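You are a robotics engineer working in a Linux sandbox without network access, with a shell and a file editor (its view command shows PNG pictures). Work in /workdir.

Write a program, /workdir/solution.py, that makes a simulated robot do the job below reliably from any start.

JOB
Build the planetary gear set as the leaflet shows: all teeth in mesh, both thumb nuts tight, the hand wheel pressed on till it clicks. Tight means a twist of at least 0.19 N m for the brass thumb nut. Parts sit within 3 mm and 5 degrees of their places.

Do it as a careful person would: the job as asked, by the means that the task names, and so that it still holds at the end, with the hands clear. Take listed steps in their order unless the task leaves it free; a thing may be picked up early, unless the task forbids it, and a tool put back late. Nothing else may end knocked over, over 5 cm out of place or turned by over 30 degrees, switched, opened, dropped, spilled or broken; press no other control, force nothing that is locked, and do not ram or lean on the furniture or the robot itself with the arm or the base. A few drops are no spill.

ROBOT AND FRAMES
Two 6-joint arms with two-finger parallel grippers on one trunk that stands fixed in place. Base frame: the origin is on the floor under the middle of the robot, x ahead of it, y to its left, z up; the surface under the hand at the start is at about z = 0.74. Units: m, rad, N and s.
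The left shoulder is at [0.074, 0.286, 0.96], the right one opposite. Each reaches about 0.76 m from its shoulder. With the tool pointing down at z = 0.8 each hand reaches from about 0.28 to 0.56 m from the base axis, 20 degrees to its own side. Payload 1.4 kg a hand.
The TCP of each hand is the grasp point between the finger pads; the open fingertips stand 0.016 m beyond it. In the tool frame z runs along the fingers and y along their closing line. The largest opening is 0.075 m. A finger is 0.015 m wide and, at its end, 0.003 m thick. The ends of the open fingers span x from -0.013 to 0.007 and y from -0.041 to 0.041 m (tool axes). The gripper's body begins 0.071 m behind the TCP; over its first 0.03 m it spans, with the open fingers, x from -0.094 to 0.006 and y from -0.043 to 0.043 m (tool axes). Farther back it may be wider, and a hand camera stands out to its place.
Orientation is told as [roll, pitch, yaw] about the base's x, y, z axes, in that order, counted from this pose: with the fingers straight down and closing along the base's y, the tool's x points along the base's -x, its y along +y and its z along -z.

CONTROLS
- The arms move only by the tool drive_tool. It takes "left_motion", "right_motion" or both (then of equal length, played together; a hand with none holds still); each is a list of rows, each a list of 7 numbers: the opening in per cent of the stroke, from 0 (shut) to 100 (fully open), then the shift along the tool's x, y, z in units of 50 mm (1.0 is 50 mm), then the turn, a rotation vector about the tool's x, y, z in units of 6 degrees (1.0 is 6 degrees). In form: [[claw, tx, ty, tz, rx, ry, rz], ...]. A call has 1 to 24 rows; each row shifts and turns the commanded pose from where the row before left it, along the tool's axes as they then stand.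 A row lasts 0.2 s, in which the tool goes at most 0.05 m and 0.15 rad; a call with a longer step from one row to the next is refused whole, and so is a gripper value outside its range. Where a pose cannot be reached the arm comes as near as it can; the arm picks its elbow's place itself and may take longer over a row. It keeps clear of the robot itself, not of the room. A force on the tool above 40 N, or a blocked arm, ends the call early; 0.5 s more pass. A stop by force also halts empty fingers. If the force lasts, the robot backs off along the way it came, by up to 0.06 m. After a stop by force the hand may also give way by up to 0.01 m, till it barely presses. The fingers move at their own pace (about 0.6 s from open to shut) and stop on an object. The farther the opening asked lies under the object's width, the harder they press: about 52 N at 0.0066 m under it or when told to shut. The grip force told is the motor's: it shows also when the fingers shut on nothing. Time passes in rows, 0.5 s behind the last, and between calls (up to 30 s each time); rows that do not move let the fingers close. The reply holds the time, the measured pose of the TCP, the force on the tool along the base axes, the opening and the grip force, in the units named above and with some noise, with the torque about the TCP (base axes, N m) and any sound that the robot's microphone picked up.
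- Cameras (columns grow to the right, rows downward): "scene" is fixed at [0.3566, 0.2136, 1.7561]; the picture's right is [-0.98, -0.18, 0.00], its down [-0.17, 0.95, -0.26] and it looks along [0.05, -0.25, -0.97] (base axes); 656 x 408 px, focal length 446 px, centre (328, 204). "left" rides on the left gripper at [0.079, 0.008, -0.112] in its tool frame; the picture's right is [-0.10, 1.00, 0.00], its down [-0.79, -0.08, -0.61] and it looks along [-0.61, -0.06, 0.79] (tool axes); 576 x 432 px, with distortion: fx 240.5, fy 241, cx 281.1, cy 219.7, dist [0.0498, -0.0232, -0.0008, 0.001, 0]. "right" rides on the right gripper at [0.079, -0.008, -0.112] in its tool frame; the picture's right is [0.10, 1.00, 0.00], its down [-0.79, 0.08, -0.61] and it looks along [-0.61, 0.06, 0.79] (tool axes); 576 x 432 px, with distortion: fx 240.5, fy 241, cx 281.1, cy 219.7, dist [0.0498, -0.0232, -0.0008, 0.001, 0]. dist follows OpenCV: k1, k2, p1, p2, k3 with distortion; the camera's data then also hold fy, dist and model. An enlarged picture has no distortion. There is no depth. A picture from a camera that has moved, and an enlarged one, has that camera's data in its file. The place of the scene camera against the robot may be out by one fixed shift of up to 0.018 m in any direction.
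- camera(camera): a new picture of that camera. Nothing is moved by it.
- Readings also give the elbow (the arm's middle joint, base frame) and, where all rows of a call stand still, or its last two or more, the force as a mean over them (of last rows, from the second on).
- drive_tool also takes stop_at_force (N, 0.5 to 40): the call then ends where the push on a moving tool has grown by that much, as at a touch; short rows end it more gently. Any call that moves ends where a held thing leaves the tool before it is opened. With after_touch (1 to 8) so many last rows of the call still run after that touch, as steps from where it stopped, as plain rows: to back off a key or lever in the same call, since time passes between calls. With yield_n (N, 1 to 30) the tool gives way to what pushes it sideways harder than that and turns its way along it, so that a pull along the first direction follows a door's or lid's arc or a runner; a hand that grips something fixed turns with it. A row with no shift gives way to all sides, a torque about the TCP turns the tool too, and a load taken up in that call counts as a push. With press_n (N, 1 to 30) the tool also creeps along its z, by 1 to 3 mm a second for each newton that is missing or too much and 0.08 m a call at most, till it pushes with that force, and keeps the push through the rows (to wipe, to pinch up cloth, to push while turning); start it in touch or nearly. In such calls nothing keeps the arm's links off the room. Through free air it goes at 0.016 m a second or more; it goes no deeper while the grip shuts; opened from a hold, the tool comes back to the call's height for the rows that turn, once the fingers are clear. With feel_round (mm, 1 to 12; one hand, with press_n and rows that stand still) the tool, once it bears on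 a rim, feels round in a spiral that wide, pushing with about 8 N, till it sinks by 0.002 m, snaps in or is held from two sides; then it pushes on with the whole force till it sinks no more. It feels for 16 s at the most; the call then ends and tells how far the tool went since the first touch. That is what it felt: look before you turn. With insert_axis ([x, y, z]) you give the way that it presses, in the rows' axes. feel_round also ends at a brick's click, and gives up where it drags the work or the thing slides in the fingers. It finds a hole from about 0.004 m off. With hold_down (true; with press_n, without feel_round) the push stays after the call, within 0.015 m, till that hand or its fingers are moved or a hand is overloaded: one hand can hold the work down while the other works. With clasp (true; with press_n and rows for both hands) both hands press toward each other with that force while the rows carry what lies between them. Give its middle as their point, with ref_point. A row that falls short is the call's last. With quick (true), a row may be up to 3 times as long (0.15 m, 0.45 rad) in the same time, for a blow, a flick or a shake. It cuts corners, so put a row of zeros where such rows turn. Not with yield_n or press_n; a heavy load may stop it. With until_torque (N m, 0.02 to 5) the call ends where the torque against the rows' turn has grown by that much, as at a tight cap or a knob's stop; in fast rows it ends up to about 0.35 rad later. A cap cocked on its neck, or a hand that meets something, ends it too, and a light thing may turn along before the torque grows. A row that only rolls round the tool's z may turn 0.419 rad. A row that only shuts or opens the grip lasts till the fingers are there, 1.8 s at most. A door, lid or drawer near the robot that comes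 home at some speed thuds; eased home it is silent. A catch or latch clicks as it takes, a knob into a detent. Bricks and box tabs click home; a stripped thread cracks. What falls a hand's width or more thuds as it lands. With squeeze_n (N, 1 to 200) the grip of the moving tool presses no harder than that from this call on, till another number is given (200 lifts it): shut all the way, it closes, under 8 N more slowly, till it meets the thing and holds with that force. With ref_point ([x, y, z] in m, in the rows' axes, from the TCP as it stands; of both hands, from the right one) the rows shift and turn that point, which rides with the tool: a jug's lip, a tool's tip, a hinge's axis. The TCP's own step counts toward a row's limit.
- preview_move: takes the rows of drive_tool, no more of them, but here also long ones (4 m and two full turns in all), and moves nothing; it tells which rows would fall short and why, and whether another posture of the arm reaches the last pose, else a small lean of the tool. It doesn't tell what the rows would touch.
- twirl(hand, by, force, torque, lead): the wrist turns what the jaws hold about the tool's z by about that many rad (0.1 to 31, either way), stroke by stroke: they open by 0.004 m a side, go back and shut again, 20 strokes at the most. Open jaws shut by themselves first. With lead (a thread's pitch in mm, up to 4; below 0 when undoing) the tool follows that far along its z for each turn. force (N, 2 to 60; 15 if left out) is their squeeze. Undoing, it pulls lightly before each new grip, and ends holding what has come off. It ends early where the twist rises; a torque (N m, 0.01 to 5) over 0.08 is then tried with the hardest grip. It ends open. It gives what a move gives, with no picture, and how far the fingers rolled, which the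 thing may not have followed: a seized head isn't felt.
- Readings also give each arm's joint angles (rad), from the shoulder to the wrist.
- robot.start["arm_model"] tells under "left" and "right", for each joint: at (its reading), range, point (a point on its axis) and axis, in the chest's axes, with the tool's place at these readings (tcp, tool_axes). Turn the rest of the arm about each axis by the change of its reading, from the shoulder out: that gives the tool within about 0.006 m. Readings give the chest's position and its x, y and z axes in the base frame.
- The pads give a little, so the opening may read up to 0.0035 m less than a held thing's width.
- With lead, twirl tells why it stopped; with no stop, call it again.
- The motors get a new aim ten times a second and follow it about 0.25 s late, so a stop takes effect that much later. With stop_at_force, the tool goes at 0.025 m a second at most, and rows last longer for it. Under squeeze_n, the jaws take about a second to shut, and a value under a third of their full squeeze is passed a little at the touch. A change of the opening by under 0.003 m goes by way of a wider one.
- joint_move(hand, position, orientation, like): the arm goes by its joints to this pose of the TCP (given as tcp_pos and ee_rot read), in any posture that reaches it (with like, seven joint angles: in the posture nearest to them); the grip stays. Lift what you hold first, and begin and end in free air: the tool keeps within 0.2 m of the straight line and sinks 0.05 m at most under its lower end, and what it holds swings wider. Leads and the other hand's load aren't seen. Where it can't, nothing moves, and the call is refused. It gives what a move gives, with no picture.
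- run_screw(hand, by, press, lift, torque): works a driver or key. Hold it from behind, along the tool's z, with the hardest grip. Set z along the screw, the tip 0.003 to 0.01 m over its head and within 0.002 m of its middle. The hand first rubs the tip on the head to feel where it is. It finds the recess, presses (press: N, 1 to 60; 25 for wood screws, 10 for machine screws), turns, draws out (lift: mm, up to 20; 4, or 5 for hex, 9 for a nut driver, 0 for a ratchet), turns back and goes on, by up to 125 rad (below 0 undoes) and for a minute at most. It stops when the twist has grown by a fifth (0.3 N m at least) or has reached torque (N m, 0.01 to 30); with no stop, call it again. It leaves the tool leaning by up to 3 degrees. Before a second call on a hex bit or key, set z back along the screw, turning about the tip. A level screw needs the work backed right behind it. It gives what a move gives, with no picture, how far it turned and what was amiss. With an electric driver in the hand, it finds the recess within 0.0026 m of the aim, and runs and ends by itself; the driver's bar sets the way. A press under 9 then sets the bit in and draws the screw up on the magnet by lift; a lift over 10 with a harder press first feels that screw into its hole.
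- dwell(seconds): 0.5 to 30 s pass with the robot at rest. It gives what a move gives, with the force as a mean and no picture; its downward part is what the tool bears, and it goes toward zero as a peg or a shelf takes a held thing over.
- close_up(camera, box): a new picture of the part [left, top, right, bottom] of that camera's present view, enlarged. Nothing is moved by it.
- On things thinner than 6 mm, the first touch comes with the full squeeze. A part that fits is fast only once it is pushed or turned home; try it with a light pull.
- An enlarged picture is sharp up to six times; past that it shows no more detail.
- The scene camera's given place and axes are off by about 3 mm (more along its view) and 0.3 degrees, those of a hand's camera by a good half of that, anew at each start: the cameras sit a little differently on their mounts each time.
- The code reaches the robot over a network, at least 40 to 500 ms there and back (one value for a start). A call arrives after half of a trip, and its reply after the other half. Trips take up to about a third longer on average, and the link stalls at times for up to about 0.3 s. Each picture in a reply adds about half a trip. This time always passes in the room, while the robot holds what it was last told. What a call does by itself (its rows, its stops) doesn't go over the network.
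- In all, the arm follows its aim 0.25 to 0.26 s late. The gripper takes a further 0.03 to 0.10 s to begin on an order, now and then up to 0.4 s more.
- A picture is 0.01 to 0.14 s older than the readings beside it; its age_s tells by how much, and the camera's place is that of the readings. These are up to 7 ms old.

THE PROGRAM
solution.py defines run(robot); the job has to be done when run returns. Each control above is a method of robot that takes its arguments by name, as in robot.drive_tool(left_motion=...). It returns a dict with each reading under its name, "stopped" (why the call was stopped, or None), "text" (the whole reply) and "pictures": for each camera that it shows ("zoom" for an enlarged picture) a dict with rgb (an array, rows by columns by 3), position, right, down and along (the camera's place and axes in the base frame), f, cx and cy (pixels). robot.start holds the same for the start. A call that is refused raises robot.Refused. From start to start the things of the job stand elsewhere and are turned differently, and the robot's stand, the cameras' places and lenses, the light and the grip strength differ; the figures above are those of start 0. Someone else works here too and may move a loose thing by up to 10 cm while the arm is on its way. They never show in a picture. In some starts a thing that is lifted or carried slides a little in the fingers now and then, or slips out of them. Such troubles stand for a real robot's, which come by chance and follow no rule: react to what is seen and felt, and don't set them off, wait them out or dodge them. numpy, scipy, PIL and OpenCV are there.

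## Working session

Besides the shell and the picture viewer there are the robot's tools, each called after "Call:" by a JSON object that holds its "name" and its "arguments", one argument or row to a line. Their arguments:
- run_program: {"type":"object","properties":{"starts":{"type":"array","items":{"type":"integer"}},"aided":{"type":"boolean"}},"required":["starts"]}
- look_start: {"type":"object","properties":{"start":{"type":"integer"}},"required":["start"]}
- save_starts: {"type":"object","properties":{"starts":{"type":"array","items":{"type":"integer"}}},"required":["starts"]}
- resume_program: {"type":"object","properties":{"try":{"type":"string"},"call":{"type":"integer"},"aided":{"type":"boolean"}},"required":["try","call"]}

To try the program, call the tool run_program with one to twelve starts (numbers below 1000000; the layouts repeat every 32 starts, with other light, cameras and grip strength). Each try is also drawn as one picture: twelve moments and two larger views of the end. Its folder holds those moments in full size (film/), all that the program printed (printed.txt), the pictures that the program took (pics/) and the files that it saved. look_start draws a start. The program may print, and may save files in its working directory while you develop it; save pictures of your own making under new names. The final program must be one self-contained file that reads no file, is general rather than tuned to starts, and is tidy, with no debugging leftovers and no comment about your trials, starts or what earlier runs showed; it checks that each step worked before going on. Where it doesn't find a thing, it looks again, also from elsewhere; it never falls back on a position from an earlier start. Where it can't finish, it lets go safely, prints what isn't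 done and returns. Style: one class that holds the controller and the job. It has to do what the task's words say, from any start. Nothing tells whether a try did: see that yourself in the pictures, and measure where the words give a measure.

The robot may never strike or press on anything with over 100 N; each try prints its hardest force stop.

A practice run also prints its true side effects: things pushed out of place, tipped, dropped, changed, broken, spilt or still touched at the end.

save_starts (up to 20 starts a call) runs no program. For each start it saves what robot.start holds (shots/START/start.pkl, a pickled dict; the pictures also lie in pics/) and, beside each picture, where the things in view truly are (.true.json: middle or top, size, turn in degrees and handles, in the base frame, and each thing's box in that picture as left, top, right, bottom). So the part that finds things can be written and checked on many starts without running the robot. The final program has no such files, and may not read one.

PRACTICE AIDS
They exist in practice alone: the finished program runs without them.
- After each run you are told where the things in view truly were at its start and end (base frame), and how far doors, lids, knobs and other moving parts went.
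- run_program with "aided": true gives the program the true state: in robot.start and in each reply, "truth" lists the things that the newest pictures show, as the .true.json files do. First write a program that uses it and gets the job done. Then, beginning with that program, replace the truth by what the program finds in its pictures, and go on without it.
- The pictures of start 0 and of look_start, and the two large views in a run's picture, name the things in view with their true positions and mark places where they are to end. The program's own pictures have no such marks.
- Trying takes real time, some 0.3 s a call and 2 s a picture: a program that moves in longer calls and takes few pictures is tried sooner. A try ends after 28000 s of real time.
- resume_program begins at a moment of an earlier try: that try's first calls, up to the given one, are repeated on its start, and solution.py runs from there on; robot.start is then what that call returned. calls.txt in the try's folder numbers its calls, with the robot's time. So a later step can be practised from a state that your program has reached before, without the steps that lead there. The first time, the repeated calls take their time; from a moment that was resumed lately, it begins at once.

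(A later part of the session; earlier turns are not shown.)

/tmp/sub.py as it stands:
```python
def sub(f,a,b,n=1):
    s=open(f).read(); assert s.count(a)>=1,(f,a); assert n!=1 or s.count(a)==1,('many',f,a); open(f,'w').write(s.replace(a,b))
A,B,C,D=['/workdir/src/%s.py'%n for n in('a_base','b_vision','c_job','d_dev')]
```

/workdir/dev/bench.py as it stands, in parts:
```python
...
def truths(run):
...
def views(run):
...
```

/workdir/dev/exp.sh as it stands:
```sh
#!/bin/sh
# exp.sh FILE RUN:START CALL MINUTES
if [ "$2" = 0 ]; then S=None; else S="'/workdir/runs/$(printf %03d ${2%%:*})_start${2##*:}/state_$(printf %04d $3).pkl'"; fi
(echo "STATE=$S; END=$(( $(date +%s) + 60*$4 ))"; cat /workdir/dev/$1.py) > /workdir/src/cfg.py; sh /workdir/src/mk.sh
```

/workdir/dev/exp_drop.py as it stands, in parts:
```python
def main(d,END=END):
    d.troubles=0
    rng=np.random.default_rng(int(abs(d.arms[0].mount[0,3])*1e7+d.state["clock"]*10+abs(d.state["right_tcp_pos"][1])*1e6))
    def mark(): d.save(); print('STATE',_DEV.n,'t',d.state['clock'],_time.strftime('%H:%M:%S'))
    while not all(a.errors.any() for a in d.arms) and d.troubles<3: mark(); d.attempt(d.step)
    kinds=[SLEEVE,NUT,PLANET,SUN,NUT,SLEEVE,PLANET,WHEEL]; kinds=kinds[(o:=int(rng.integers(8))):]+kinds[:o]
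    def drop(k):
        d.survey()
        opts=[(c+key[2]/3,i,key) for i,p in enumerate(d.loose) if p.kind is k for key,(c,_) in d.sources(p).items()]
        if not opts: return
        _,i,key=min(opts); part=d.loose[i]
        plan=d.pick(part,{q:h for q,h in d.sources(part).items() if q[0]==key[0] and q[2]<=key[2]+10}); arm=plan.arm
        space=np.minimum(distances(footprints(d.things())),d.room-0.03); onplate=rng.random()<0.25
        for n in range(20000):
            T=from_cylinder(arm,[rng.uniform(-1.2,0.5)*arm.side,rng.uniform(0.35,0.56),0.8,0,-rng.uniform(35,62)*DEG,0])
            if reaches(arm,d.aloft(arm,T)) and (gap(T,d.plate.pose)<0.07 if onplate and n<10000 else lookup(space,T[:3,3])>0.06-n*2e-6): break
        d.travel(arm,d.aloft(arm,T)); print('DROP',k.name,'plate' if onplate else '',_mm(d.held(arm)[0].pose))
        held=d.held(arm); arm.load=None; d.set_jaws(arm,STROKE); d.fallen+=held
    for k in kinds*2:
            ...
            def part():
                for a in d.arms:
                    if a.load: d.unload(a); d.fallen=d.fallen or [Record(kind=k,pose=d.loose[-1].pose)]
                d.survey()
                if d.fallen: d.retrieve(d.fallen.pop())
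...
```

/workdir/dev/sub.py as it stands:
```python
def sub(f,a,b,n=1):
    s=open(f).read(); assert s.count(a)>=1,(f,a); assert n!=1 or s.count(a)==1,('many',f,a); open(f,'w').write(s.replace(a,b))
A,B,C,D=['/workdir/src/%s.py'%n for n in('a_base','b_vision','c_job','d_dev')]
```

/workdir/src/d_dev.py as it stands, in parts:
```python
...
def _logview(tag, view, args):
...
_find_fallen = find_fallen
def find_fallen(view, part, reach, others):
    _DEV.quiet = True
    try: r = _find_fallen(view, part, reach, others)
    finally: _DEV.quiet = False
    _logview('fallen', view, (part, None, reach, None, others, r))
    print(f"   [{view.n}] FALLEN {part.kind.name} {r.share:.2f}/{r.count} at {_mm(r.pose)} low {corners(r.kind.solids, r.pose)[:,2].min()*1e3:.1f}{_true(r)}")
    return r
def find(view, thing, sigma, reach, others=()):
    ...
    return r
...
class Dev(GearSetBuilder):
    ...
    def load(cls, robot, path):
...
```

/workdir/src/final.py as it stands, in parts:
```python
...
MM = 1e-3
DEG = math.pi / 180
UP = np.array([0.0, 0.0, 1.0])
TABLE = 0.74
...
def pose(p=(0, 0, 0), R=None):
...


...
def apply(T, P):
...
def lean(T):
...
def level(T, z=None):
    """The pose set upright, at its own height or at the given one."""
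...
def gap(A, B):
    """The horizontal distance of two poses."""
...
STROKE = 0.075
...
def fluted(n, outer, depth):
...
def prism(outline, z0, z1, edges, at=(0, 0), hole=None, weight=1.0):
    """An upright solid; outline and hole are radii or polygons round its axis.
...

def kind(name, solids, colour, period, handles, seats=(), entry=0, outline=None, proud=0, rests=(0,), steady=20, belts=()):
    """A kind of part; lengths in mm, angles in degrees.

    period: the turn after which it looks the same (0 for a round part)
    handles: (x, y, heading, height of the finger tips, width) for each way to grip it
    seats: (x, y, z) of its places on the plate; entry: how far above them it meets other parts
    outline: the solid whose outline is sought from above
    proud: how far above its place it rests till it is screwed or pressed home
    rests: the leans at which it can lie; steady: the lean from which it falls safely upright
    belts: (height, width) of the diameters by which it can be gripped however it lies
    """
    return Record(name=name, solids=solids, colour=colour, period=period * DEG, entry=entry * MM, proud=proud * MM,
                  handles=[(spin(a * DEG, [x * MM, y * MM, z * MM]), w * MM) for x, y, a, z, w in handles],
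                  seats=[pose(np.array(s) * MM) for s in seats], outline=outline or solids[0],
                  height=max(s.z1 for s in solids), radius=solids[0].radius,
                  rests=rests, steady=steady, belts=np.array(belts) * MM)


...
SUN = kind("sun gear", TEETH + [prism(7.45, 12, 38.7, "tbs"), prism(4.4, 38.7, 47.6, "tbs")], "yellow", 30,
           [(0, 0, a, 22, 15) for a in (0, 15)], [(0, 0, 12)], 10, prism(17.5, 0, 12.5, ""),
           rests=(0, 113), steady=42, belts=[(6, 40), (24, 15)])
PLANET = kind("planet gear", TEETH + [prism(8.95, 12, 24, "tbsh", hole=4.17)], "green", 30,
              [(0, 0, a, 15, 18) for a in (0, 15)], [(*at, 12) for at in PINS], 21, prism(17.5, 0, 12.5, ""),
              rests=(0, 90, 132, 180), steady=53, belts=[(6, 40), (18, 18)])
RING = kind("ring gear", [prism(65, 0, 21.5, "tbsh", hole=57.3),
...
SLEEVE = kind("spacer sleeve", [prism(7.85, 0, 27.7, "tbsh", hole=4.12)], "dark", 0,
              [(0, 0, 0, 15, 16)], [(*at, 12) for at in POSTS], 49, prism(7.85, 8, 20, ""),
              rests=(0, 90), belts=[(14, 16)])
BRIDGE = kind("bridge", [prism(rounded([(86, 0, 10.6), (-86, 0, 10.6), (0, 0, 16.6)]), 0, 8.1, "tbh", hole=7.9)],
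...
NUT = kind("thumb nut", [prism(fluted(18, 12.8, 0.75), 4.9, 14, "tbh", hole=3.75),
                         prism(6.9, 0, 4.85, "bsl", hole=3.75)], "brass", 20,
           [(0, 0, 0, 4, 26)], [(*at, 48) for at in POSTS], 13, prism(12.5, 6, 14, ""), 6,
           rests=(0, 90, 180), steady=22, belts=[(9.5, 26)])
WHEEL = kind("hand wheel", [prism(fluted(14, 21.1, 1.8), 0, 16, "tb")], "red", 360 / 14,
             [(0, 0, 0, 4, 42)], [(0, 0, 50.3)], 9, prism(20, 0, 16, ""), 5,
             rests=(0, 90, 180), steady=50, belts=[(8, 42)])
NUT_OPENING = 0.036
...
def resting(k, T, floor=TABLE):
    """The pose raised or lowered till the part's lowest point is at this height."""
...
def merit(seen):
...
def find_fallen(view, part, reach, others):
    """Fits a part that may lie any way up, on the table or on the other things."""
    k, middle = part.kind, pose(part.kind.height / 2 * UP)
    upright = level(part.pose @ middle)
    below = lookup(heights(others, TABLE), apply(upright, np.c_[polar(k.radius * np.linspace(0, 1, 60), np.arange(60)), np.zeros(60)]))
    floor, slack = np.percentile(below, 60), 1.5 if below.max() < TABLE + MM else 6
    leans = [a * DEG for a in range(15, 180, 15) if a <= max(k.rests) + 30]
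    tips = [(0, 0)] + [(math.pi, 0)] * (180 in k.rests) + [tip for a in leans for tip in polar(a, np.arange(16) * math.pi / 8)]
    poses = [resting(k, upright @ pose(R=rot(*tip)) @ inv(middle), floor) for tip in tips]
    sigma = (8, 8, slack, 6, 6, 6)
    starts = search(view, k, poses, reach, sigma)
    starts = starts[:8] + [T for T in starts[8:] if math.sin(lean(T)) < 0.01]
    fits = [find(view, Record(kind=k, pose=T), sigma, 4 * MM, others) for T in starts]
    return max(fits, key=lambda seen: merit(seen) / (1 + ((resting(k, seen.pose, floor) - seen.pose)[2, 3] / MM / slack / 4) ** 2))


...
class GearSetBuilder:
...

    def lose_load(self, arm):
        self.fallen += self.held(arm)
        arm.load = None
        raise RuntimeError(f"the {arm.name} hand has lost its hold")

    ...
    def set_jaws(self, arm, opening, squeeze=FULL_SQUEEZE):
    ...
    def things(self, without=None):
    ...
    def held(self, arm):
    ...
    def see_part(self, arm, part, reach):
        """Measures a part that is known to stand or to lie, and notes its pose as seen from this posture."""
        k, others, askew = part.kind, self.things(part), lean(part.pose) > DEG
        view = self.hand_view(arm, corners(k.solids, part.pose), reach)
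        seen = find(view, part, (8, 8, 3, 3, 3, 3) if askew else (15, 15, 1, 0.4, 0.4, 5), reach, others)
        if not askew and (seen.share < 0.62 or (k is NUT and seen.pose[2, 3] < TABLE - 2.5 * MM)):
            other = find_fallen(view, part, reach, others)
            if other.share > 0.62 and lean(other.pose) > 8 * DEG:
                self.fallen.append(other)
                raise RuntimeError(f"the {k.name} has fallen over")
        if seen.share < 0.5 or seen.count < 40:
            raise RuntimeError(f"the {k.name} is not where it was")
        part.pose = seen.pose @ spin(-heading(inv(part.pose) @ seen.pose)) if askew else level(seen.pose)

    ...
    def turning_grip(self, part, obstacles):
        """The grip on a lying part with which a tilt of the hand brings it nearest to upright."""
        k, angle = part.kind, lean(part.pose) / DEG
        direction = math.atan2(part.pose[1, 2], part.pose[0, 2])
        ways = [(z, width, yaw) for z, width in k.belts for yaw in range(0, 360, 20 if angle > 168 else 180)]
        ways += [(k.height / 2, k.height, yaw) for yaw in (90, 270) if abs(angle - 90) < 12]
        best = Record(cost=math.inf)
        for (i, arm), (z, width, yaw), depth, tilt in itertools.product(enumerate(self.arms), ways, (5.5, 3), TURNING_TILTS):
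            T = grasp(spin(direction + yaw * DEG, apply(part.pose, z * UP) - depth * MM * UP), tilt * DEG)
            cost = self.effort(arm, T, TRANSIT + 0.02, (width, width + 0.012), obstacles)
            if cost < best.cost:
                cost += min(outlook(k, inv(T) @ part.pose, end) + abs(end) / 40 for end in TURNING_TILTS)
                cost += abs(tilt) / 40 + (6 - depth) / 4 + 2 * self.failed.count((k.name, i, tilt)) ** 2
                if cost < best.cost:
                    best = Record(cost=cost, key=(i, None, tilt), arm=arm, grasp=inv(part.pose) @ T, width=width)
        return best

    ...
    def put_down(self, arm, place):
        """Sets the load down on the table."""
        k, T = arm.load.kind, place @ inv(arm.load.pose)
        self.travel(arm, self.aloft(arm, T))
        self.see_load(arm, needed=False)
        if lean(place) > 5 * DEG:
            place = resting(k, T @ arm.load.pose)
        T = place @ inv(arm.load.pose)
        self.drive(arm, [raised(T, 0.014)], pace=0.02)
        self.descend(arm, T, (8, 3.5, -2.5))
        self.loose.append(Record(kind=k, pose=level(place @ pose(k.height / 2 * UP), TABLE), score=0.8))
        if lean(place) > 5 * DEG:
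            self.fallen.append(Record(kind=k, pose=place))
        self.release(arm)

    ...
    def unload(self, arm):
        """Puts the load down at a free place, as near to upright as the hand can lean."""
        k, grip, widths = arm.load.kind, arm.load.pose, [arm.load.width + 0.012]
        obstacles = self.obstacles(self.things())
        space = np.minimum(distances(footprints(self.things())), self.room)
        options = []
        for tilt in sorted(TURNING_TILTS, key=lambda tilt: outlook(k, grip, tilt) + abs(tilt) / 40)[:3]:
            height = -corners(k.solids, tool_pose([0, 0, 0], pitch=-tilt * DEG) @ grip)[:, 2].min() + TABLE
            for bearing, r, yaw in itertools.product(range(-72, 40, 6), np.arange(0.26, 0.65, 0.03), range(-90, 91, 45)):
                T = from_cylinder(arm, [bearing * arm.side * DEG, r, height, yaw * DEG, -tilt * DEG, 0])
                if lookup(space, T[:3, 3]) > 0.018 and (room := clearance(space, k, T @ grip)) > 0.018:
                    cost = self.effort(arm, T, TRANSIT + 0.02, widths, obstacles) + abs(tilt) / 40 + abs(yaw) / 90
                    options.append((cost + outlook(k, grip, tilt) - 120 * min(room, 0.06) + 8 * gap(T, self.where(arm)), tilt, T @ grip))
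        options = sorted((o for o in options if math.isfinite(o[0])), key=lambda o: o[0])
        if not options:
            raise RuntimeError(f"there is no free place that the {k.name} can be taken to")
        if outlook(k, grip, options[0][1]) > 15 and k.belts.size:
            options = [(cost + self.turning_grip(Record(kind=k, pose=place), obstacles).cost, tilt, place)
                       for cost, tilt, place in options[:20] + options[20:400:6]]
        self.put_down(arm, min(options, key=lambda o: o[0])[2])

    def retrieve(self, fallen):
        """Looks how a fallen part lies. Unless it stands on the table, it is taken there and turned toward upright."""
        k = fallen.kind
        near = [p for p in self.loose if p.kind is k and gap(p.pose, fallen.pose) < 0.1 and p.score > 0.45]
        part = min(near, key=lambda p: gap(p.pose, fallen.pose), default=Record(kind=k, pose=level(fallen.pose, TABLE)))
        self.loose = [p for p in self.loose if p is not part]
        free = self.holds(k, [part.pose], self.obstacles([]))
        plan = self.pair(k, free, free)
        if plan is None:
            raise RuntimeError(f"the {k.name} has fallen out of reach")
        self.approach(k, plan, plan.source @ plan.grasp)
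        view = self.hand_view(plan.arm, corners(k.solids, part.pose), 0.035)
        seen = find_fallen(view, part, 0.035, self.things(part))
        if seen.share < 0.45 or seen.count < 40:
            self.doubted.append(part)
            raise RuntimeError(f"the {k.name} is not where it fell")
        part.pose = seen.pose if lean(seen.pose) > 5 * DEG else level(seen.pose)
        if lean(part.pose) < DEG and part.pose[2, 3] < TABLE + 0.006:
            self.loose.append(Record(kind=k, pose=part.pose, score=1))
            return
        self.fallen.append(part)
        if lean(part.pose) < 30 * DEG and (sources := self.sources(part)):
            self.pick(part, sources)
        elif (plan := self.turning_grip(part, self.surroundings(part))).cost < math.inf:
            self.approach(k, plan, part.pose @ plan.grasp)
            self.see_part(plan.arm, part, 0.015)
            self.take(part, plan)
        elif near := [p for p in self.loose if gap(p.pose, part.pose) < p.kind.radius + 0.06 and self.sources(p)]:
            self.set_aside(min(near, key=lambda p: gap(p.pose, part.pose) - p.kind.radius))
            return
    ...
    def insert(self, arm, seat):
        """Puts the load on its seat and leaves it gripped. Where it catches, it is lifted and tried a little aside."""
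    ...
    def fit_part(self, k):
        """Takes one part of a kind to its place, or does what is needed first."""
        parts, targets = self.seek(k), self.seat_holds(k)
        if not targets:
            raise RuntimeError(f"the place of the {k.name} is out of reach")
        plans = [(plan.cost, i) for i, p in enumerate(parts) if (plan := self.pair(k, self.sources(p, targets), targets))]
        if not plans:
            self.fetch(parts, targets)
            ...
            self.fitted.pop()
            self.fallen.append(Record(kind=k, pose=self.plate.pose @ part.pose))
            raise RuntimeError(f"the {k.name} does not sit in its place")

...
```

View /workdir/pics/m.png

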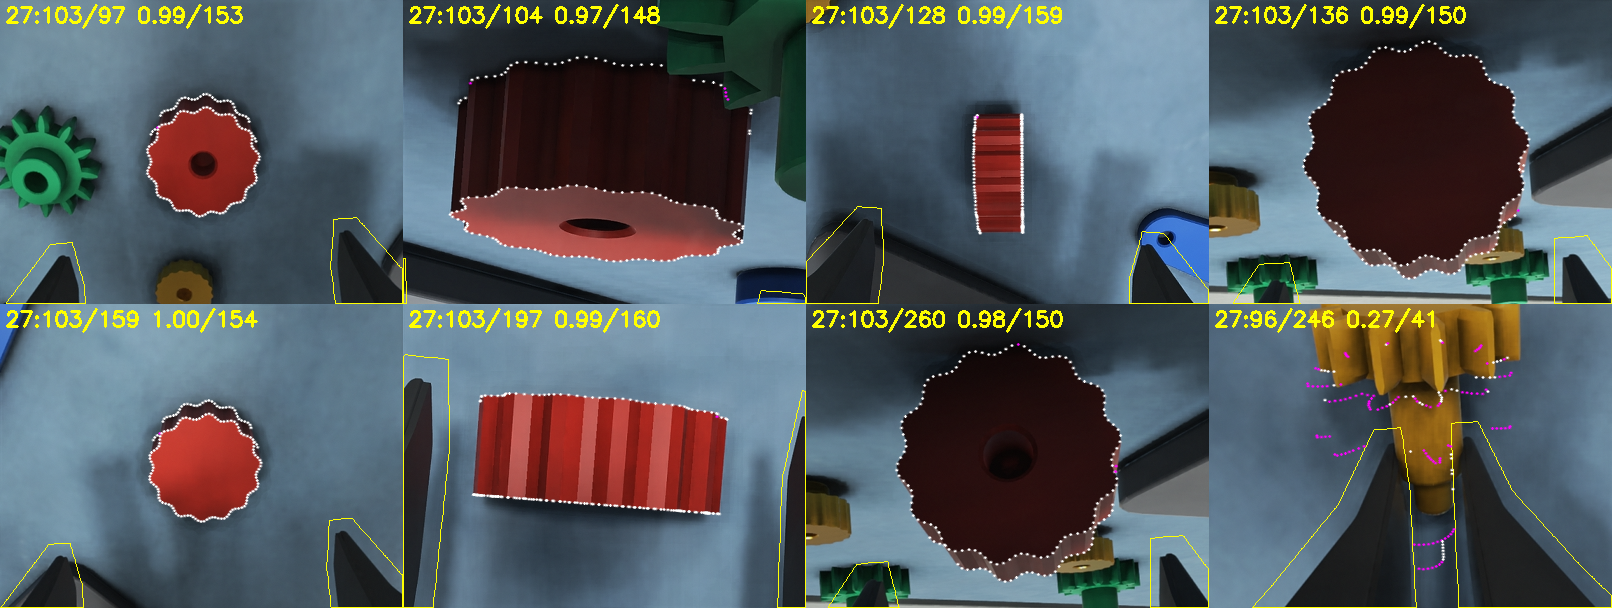

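```bash
cd /workdir; python3 - <<'EOF'
import sys; sys.path.insert(0,'dev')
from sub import *
sub(A,"steady=20, belts=()):","steady=20, belt=None):")
sub(A,"belts: (height, width) of the diameters by which it can be gripped however it lies","belt: the height of its widest part, by which it can be gripped however it lies")
sub(A,"belts=np.array(belts) * MM)","belt=belt and belt * MM)")
sub(A,"belts=[(6, 40), (24, 15)]","belt=6")
sub(A,"belts=[(6, 40), (18, 18)]","belt=6")
sub(A,"belts=[(14, 16)]","belt=14")
sub(A,"belts=[(9.5, 26)]","belt=9.5")
sub(A,"belts=[(8, 42)]","belt=8")
sub(A,'''[prism(fluted(14, 21.1, 1.8), 0, 16, "tb")], "red"''','''[prism(fluted(14, 21.1, 1.8), 0, 16, "tb"), prism(5.3, 0, 1, "b", weight=2)], "red"''')
sub(C,'''        ways = [(z, width, yaw) for z, width in k.belts for yaw in range(0, 360, 20 if angle > 168 else 180)]
''','''        ways = [(k.belt, 2 * k.radius, yaw) for yaw in range(0, 360, 20 if angle > 168 else 180) if k.belt]
''')
sub(C,"and k.belts.size:","and k.belt:")
sub(C,'''    def lose_load(self, arm):
        self.fallen += self.held(arm)
''','''    def note_fall(self, k, T):
        """Remembers where a part has gone astray, and where the others of its kind lie."""
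        self.fallen.append(Record(kind=k, pose=T, others=[p.pose for p in self.loose if p.kind is k]))

    def lose_load(self, arm):
        for part in self.held(arm):
            self.note_fall(part.kind, part.pose)
''')
sub(C,"self.fallen.append(other)","self.note_fall(k, other.pose)")
sub(C,'''        self.loose.append(Record(kind=k, pose=level(place @ pose(k.height / 2 * UP), TABLE), score=0.8))
        if lean(place) > 5 * DEG:
            self.fallen.append(Record(kind=k, pose=place))
''','''        if lean(place) > 4 * DEG:
            self.note_fall(k, place)
        self.loose.append(Record(kind=k, pose=level(place @ pose(k.height / 2 * UP), TABLE), score=0.8))
''')
sub(C,"        if lean(place) > 5 * DEG:\n            place = resting","        if lean(place) > 4 * DEG:\n            place = resting")
sub(C,"self.fallen.append(Record(kind=k, pose=self.plate.pose @ part.pose))","self.note_fall(k, self.plate.pose @ part.pose)")
sub(C,"        self.fallen.append(part)\n","        self.note_fall(k, part.pose)\n")
sub(C,'''        near = [p for p in self.loose if p.kind is k and gap(p.pose, fallen.pose) < 0.1 and p.score > 0.45]
        part = min(near, key=lambda p: gap(p.pose, fallen.pose), default=Record(kind=k, pose=level(fallen.pose, TABLE)))
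''','''        finds = [p for p in self.loose if p.kind is k and all(gap(p.pose, T) > 0.012 for T in fallen.others)]
        finds.append(Record(kind=k, pose=level(fallen.pose, TABLE), score=0.4))
        part = max(finds, key=lambda p: p.score - gap(p.pose, fallen.pose))
''')
sub(C,"find_fallen(view, part, 0.035, self.things(part))","find_fallen(view, part, 0.035, self.things(part), fallen.pose[:3, 2])")
sub(B,'''def find_fallen(view, part, reach, others):
    """Fits a part that may lie any way up, on the table or on the other things."""
''','''def find_fallen(view, part, reach, others, axis=UP):
    """Fits a part that may lie any way up, on the table or on the other things. Ties go to the expected axis."""
    def likelihood(seen):
        lift = (resting(k, seen.pose, floor) - seen.pose)[2, 3] / MM
        return merit(seen) * (1 + 0.02 * axis @ seen.pose[:3, 2]) / (1 + (lift / slack / 4) ** 2)

''')
sub(B,'''    fits = [find(view, Record(kind=k, pose=T), sigma, 4 * MM, others) for T in starts]
    return max(fits, key=lambda seen: merit(seen) / (1 + ((resting(k, seen.pose, floor) - seen.pose)[2, 3] / MM / slack / 4) ** 2))
''','''    return max((find(view, Record(kind=k, pose=T), sigma, 4 * MM, others) for T in starts), key=likelihood)
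''')
sub(D,"def find_fallen(view, part, reach, others):","def find_fallen(view, part, reach, others, axis=UP):")
sub(D,"_find_fallen(view, part, reach, others)","_find_fallen(view, part, reach, others, axis)")
sub(D,"(part, None, reach, None, others, r)","(part, None, reach, axis, others, r)")
sub(D,"""    _logview('fallen', view, (part, None, reach, axis, others, r))""","""    _logview('fallen', view, (Record(**vars(part)), None, reach, axis, others, r))""")
sub('dev/exp_drop.py',"held=d.held(arm); arm.load=None; d.set_jaws(arm,STROKE); d.fallen+=held","d.note_fall(k,d.held(arm)[0].pose); arm.load=None; d.set_jaws(arm,STROKE)")
sub('dev/exp_drop.py',"d.fallen=d.fallen or [Record(kind=k,pose=d.loose[-1].pose)]","d.fallen=d.fallen or [Record(kind=k,pose=d.loose[-1].pose,others=[])]")
sub('dev/exp_drop.py',"kinds=[SLEEVE,NUT,PLANET,SUN,NUT,SLEEVE,PLANET,WHEEL]","kinds=[SLEEVE,NUT,PLANET,SLEEVE,SUN,NUT,SLEEVE,PLANET,WHEEL]")
sub('dev/exp_drop.py',"rng.integers(8)","rng.integers(9)")
sub('dev/exp_drop.py',"rng.random()<0.25","rng.random()<0.4")
EOF
cat > dev/fall.py <<'EOF'
"""Re-runs find_fallen on logged views: fall.py RUN..."""
import sys,time; sys.path.insert(0,'/workdir/dev')
from bench import *
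def cases(run):
    TR=truths(run)
    for n,args in views(run):
        if args[1] is None: yield n,args,TR[n]
def truth_of(r,L):
    c=apply(r.pose,[0,0,r.kind.height/2]); L=[t for t in L if r.kind.name in t['name']]
    if not L: return np.full(3,np.nan),-1
    t=min(L,key=lambda t:np.linalg.norm(c-t['centre'])); return (t['centre']-c)*1e3,t['tilt']
if __name__=='__main__':
    for run in sys.argv[1:]:
        for n,(thing,_,reach,axis,others,r),L in cases(run):
            v,_=load(run,n); t0=time.process_time()
            if run.startswith('27'): thing=Record(kind=thing.kind,pose=level(r.pose@pose(r.kind.height/2*UP),TABLE))
            s=find_fallen(v,thing,reach,others,UP if axis is None else axis); d,t=truth_of(s,L)
            print(run,n,thing.kind.name[:6],f'old {r.share:.2f}/{r.count} {lean(r.pose)/DEG:.0f} | new {s.share:.2f}/{s.count} lean {lean(s.pose)/DEG:.0f} true {t} off {d} cpu {time.process_time()-t0:.1f}',flush=True)
EOF
python3 dev/fall.py 27:103; sh dev/exp.sh exp_drop 0 0 32
```

```text
27:103 97 hand w old 0.99/153 180 | new 0.97/181 lean 180 true 180 off [-2.4  5.2 -0.4] cpu 2.2
27:103 128 hand w old 0.99/159 89 | new 0.99/189 lean 91 true 90 off [-4.2  5.   0.5] cpu 2.6
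27:103 159 hand w old 1.00/154 179 | new 1.00/154 lean 1 true 0 off [-4.3  4.6  0.3] cpu 2.1
27:103 189 hand w old 0.97/155 90 | new 0.98/187 lean 90 true 90 off [-2.9  5.7  0.8] cpu 2.6
27:103 219 hand w old 0.99/157 179 | new 0.99/157 lean 1 true 0 off [-2.8  5.4 -0.4] cpu 2.2
27:103 252 hand w old 0.98/158 93 | new 0.96/183 lean 93 true 88 off [-3.4  5.6 -0.8] cpu 2.5
27:103 282 hand w old 0.99/155 180 | new 0.99/185 lean 179 true 180 off [-3.5  5.   0.1] cpu 2.1
27:103 313 hand w old 0.99/160 90 | new 0.99/160 lean 90 true 90 off [-3.   5.7  1. ] cpu 2.5
```

```bash
cd /workdir; python3 - <<'EOF'
import sys; sys.path.insert(0,'dev')
from sub import *
sub(B,"(1 + 0.02 * axis @ seen.pose[:3, 2])","(1 + 0.08 * axis[:2] @ seen.pose[:2, 2])")
sub(B,"Ties go to the expected axis.","Ties go to the expected lean.")
EOF
sh dev/exp.sh exp_drop 0 0 34
```

```text
(no output)
```

Call:
{"name": "run_program", "arguments": {
  "starts": [98,100,105,107,109,110],
  "aided": true
}}

```text
start 98: the program ran to its end; ended at 1542 s after 819 calls; force stops 0; side effects: none; picture: runs/028_start98/film.png
truly, at the start (base frame, m): gear plate middle [0.481, -0.011, 0.77], turned -91.0 degrees; sun gear middle [0.299, 0.122, 0.764], turned 55.0 degrees; planet gear middle [0.479, -0.212, 0.752], turned -94.0 degrees; planet gear middle [0.365, -0.252, 0.752], turned 92.0 degrees; planet gear middle [0.282, 0.045, 0.752], turned -58.0 degrees; planet gear middle [0.368, -0.179, 0.752], turned -105.0 degrees; ring gear middle [0.54, 0.241, 0.751], turned -40.0 degrees; spacer sleeve middle [0.388, 0.132, 0.754], turned 109.0 degrees; spacer sleeve middle [0.367, 0.087, 0.754], turned 91.0 degrees; gear bridge middle [0.648, 0.035, 0.744], turned -96.0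 degrees; brass thumb nut middle [0.425, -0.248, 0.747], turned 98.0 degrees; brass thumb nut middle [0.349, -0.079, 0.747], turned -142.0 degrees; hand wheel middle [0.571, -0.216, 0.748], turned 73.0 degrees
truly, at the end (base frame, m): gear plate middle [0.481, -0.011, 0.77], turned -91.0 degrees; sun gear middle [0.585, 0.493, 0.764], turned -69.0 degrees; planet gear middle [0.479, -0.212, 0.752], turned -94.0 degrees; planet gear middle [0.312, -0.079, 0.752], turned -48.0 degrees; planet gear middle [0.334, 0.019, 0.752], turned -60.0 degrees; planet gear middle [0.368, -0.179, 0.752], turned -105.0 degrees; ring gear middle [0.54, 0.241, 0.751], turned -40.0 degrees; spacer sleeve middle [0.437, 0.399, 0.754], turned -92.0 degrees; spacer sleeve middle [0.499, -0.019, 0.76], turned -122.0 degrees; gear bridge middle [0.648, 0.035, 0.744], turned -96.0 degrees; brass thumb nut middle [0.309, 0.112, 0.747], turned 72.0 degrees; brass thumb nut middle [0.414, 0.179, 0.747], turned 0.0 degrees; hand wheel middle [0.326, 0.24, 0.748], turned 56.0 degrees; terminal block middle [0.601, 0.676, 0.756], turned -90.0 degrees; fuse rack middle [0.575, 0.7, 0.746], turned -90.0 degrees; red fuse middle [0.547, 0.724, 0.756], turned -90.0 degrees
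fitted 0 troubles 1 MB 201 TIMES {'drive_tool': [533.0, 1323.0, 1541.0], 'close_up': [284.0, 316.0, 0.0], 'camera': [2.0, 3.0, 0.0]} cpu 281 wall 1968 20:49:03

start 100: the program ran to its end; ended at 1614 s after 879 calls; force stops 0; side effects: none; picture: runs/028_start100/film.png
truly, at the start (base frame, m): gear plate middle [0.571, -0.005, 0.77], turned 31.0 degrees; sun gear middle [0.371, 0.194, 0.764], turned 117.0 degrees; planet gear middle [0.329, -0.057, 0.752], turned -64.0 degrees; planet gear middle [0.318, -0.248, 0.752], turned 128.0 degrees; planet gear middle [0.621, -0.26, 0.752], turned 130.0 degrees; planet gear middle [0.47, -0.187, 0.752], turned 79.0 degrees; ring gear middle [0.547, 0.22, 0.751], turned -75.0 degrees; spacer sleeve middle [0.335, 0.122, 0.754], turned 129.0 degrees; spacer sleeve middle [0.348, 0.305, 0.754], turned 97.0 degrees; gear bridge middle [0.405, -0.048, 0.744], turned 91.0 degrees; brass thumb nut middle [0.534, -0.183, 0.747], turned -154.0 degrees; brass thumb nut middle [0.363, -0.176, 0.747], turned 89.0 degrees; hand wheel middle [0.43, -0.268, 0.748], turned -55.0 degrees
truly, at the end (base frame, m): gear plate middle [0.571, -0.005, 0.77], turned 31.0 degrees; sun gear middle [0.399, 0.195, 0.764], turned 56.0 degrees; planet gear middle [0.649, -0.17, 0.752], turned -31.0 degrees; planet gear middle [0.452, 0.108, 0.752], turned -158.0 degrees; planet gear middle [0.621, -0.26, 0.752], turned 130.0 degrees; planet gear middle [0.47, -0.187, 0.752], turned 79.0 degrees; ring gear middle [0.547, 0.22, 0.751], turned -75.0 degrees; spacer sleeve middle [0.47, 0.335, 0.754], turned -94.0 degrees; spacer sleeve middle [0.498, -0.036, 0.76], turned 63.0 degrees; gear bridge middle [0.405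, -0.048, 0.744], turned 91.0 degrees; brass thumb nut middle [0.534, -0.183, 0.747], turned -154.0 degrees; brass thumb nut middle [0.365, -0.226, 0.747], turned -169.0 degrees; hand wheel middle [0.348, 0.104, 0.748], turned -147.0 degrees
fitted 0 troubles 3 MB 202 TIMES {'drive_tool': [569.0, 1413.0, 1613.0], 'close_up': [307.0, 303.0, 0.0], 'camera': [2.0, 3.0, 0.0], 'joint_move': [1.0, 1.0, 1.0]} cpu 284 wall 2051 20:49:38

start 105: the program ran to its end; ended at 1649 s after 912 calls; force stops 0; side effects: none; picture: runs/028_start105/film.png
truly, at the start (base frame, m): gear plate middle [0.609, -0.017, 0.77], turned 125.0 degrees; sun gear middle [0.341, 0.049, 0.764], turned -70.0 degrees; planet gear middle [0.218, -0.14, 0.752], turned -151.0 degrees; planet gear middle [0.363, -0.284, 0.752], turned -130.0 degrees; planet gear middle [0.436, -0.032, 0.752], turned 47.0 degrees; planet gear middle [0.364, -0.052, 0.752], turned 149.0 degrees; ring gear middle [0.661, 0.3, 0.751], turned -26.0 degrees; spacer sleeve middle [0.617, 0.17, 0.754], turned -91.0 degrees; spacer sleeve middle [0.54, 0.252, 0.754], turned 121.0 degrees; gear bridge middle [0.487, 0.104, 0.744], turned -138.0 degrees; brass thumb nut middle [0.36, -0.19, 0.747], turned 145.0 degrees; brass thumb nut middle [0.488, -0.162, 0.747], turned 49.0 degrees; hand wheel middle [0.575, -0.198, 0.748], turned 172.0 degrees
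truly, at the end (base frame, m): gear plate middle [0.609, -0.017, 0.77], turned 125.0 degrees; sun gear middle [0.503, -0.272, 0.764], turned -69.0 degrees; planet gear middle [0.26, -0.129, 0.752], turned -98.0 degrees; planet gear middle [0.363, -0.284, 0.752], turned -130.0 degrees; planet gear middle [0.436, -0.032, 0.752], turned 47.0 degrees; planet gear middle [0.358, -0.044, 0.752], turned 146.0 degrees; ring gear middle [0.661, 0.3, 0.751], turned -26.0 degrees; spacer sleeve middle [0.617, 0.17, 0.754], turned -91.0 degrees; spacer sleeve middle [0.416, -0.096, 0.748], turned -150.0 degrees; gear bridge middle [0.487, 0.104, 0.744], turned -138.0 degrees; brass thumb nut middle [0.693, -0.196, 0.747], turned 128.0 degrees; brass thumb nut middle [0.327, -0.19, 0.747], turned -156.0 degrees; hand wheel middle [0.397, -0.121, 0.748], turned 36.0 degrees
fitted 0 troubles 12 MB 203 TIMES {'drive_tool': [601.0, 1463.0, 1647.0], 'close_up': [306.0, 302.0, 0.0], 'camera': [2.0, 4.0, 0.0], 'joint_move': [3.0, 2.0, 2.0]} cpu 282 wall 2098 20:49:05

start 107: the program ran to its end; ended at 1658 s after 937 calls; force stops 0; side effects: none; picture: runs/028_start107/film.png
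truly, at the start (base frame, m): gear plate middle [0.501, -0.076, 0.77], turned -85.0 degrees; sun gear middle [0.659, 0.045, 0.764], turned 162.0 degrees; planet gear middle [0.46, -0.253, 0.752], turned -93.0 degrees; planet gear middle [0.337, -0.345, 0.752], turned -24.0 degrees; planet gear middle [0.547, -0.256, 0.752], turned -104.0 degrees; planet gear middle [0.477, -0.349, 0.752], turned -20.0 degrees; ring gear middle [0.612, 0.217, 0.751], turned 176.0 degrees; spacer sleeve middle [0.253, 0.121, 0.754], turned 133.0 degrees; spacer sleeve middle [0.269, 0.074, 0.754], turned -81.0 degrees; gear bridge middle [0.346, -0.049, 0.744], turned -100.0 degrees; brass thumb nut middle [0.302, -0.21, 0.747], turned -165.0 degrees; brass thumb nut middle [0.622, -0.28, 0.747], turned -12.0 degrees; hand wheel middle [0.667, -0.115, 0.748], turned 21.0 degrees
truly, at the end (base frame, m): gear plate middle [0.501, -0.076, 0.77], turned -85.0 degrees; sun gear middle [0.31, 0.123, 0.764], turned -115.0 degrees; planet gear middle [0.46, -0.253, 0.752], turned -93.0 degrees; planet gear middle [0.508, 0.115, 0.752], turned 42.0 degrees; planet gear middle [0.547, -0.256, 0.752], turned -104.0 degrees; planet gear middle [0.402, 0.202, 0.752], turned -28.0 degrees; ring gear middle [0.612, 0.217, 0.751], turned 176.0 degrees; spacer sleeve middle [0.704, -0.055, 0.748], turned -32.0 degrees; spacer sleeve middle [0.473, -0.092, 0.76], turned 106.0 degrees; gear bridge middle [0.345, -0.049, 0.744], turned -100.0 degrees; brass thumb nut middle [0.305, -0.176, 0.747], turned -153.0 degrees; brass thumb nut middle [0.622, -0.28, 0.747], turned -12.0 degrees; hand wheel middle [0.268, 0.309, 0.748], turned 59.0 degrees
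fitted 0 troubles 14 MB 204 TIMES {'drive_tool': [612.0, 1458.0, 1657.0], 'close_up': [322.0, 323.0, 0.0], 'camera': [2.0, 2.0, 0.0], 'joint_move': [1.0, 1.0, 1.0]} cpu 310 wall 2136 20:49:35

start 109: the program ran to its end; ended at 1653 s after 898 calls; force stops 0; side effects: none; picture: runs/028_start109/film.png
truly, at the start (base frame, m): gear plate middle [0.578, -0.012, 0.77], turned 85.0 degrees; sun gear middle [0.498, -0.208, 0.764], turned -101.0 degrees; planet gear middle [0.409, -0.158, 0.752], turned -149.0 degrees; planet gear middle [0.31, -0.296, 0.752], turned 9.0 degrees; planet gear middle [0.653, -0.161, 0.752], turned -98.0 degrees; planet gear middle [0.57, -0.295, 0.752], turned 114.0 degrees; ring gear middle [0.432, 0.191, 0.751], turned -4.0 degrees; spacer sleeve middle [0.364, 0.083, 0.754], turned 77.0 degrees; spacer sleeve middle [0.514, 0.374, 0.754], turned 24.0 degrees; gear bridge middle [0.442, -0.016, 0.744], turned -84.0 degrees; brass thumb nut middle [0.317, -0.039, 0.747], turned 142.0 degrees; brass thumb nut middle [0.396, -0.237, 0.747], turned 102.0 degrees; hand wheel middle [0.579, -0.207, 0.748], turned 116.0 degrees
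truly, at the end (base frame, m): gear plate middle [0.578, -0.012, 0.77], turned 85.0 degrees; sun gear middle [0.358, 0.068, 0.764], turned -125.0 degrees; planet gear middle [0.409, -0.158, 0.752], turned -149.0 degrees; planet gear middle [0.429, -0.26, 0.752], turned -71.0 degrees; planet gear middle [0.653, -0.161, 0.752], turned -98.0 degrees; planet gear middle [0.57, -0.295, 0.752], turned 114.0 degrees; ring gear middle [0.432, 0.191, 0.751], turned -4.0 degrees; spacer sleeve middle [0.508, 0.232, 0.754], turned -87.0 degrees; spacer sleeve middle [0.521, 0.353, 0.754], turned -88.0 degrees; gear bridge middle [0.455, -0.007, 0.744], turned -82.0 degrees; brass thumb nut middle [0.357, -0.03, 0.747], turned 141.0 degrees; brass thumb nut middle [0.495, -0.206, 0.747], turned -147.0 degrees; hand wheel middle [0.336, -0.299, 0.748], turned -107.0 degrees
fitted 0 troubles 0 MB 201 TIMES {'drive_tool': [585.0, 1480.0, 1653.0], 'close_up': [311.0, 328.0, 0.0], 'camera': [2.0, 2.0, 0.0]} cpu 303 wall 2171 20:49:06

start 110: the program ran to its end; ended at 1668 s after 867 calls; force stops 0; side effects: none; picture: runs/028_start110/film.png
truly, at the start (base frame, m): gear plate middle [0.479, 0.086, 0.77], turned -85.0 degrees; sun gear middle [0.312, 0.131, 0.764], turned -87.0 degrees; planet gear middle [0.482, -0.144, 0.752], turned 133.0 degrees; planet gear middle [0.412, -0.194, 0.752], turned -81.0 degrees; planet gear middle [0.26, -0.192, 0.752], turned -161.0 degrees; planet gear middle [0.263, -0.112, 0.752], turned -32.0 degrees; ring gear middle [0.547, 0.337, 0.751], turned -30.0 degrees; spacer sleeve middle [0.253, 0.063, 0.754], turned 3.0 degrees; spacer sleeve middle [0.322, 0.293, 0.754], turned -178.0 degrees; gear bridge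 middle [0.343, -0.013, 0.744], turned 92.0 degrees; brass thumb nut middle [0.643, -0.06, 0.747], turned 177.0 degrees; brass thumb nut middle [0.528, -0.062, 0.747], turned -108.0 degrees; hand wheel middle [0.573, -0.163, 0.748], turned -66.0 degrees
truly, at the end (base frame, m): gear plate middle [0.479, 0.086, 0.77], turned -85.0 degrees; sun gear middle [0.306, 0.26, 0.764], turned -114.0 degrees; planet gear middle [0.482, -0.144, 0.752], turned 133.0 degrees; planet gear middle [0.67, -0.131, 0.752], turned -122.0 degrees; planet gear middle [0.673, -0.17, 0.752], turned 172.0 degrees; planet gear middle [0.611, -0.089, 0.752], turned -129.0 degrees; ring gear middle [0.547, 0.337, 0.751], turned -30.0 degrees; spacer sleeve middle [0.483, 0.015, 0.76], turned -122.0 degrees; spacer sleeve middle [0.496, 0.132, 0.76], turned -110.0 degrees; gear bridge middle [0.344, -0.014, 0.744], turned 93.0 degrees; brass thumb nut middle [0.643, -0.06, 0.747], turned 177.0 degrees; brass thumb nut middle [0.323, -0.176, 0.747], turned -9.0 degrees; hand wheel middle [0.658, 0.482, 0.748], turned 144.0 degrees
fitted 0 troubles 14 MB 201 TIMES {'drive_tool': [555.0, 1404.0, 1667.0], 'close_up': [309.0, 337.0, 0.0], 'camera': [2.0, 3.0, 0.0], 'joint_move': [1.0, 1.0, 1.0]} cpu 281 wall 2075 20:49:05
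```

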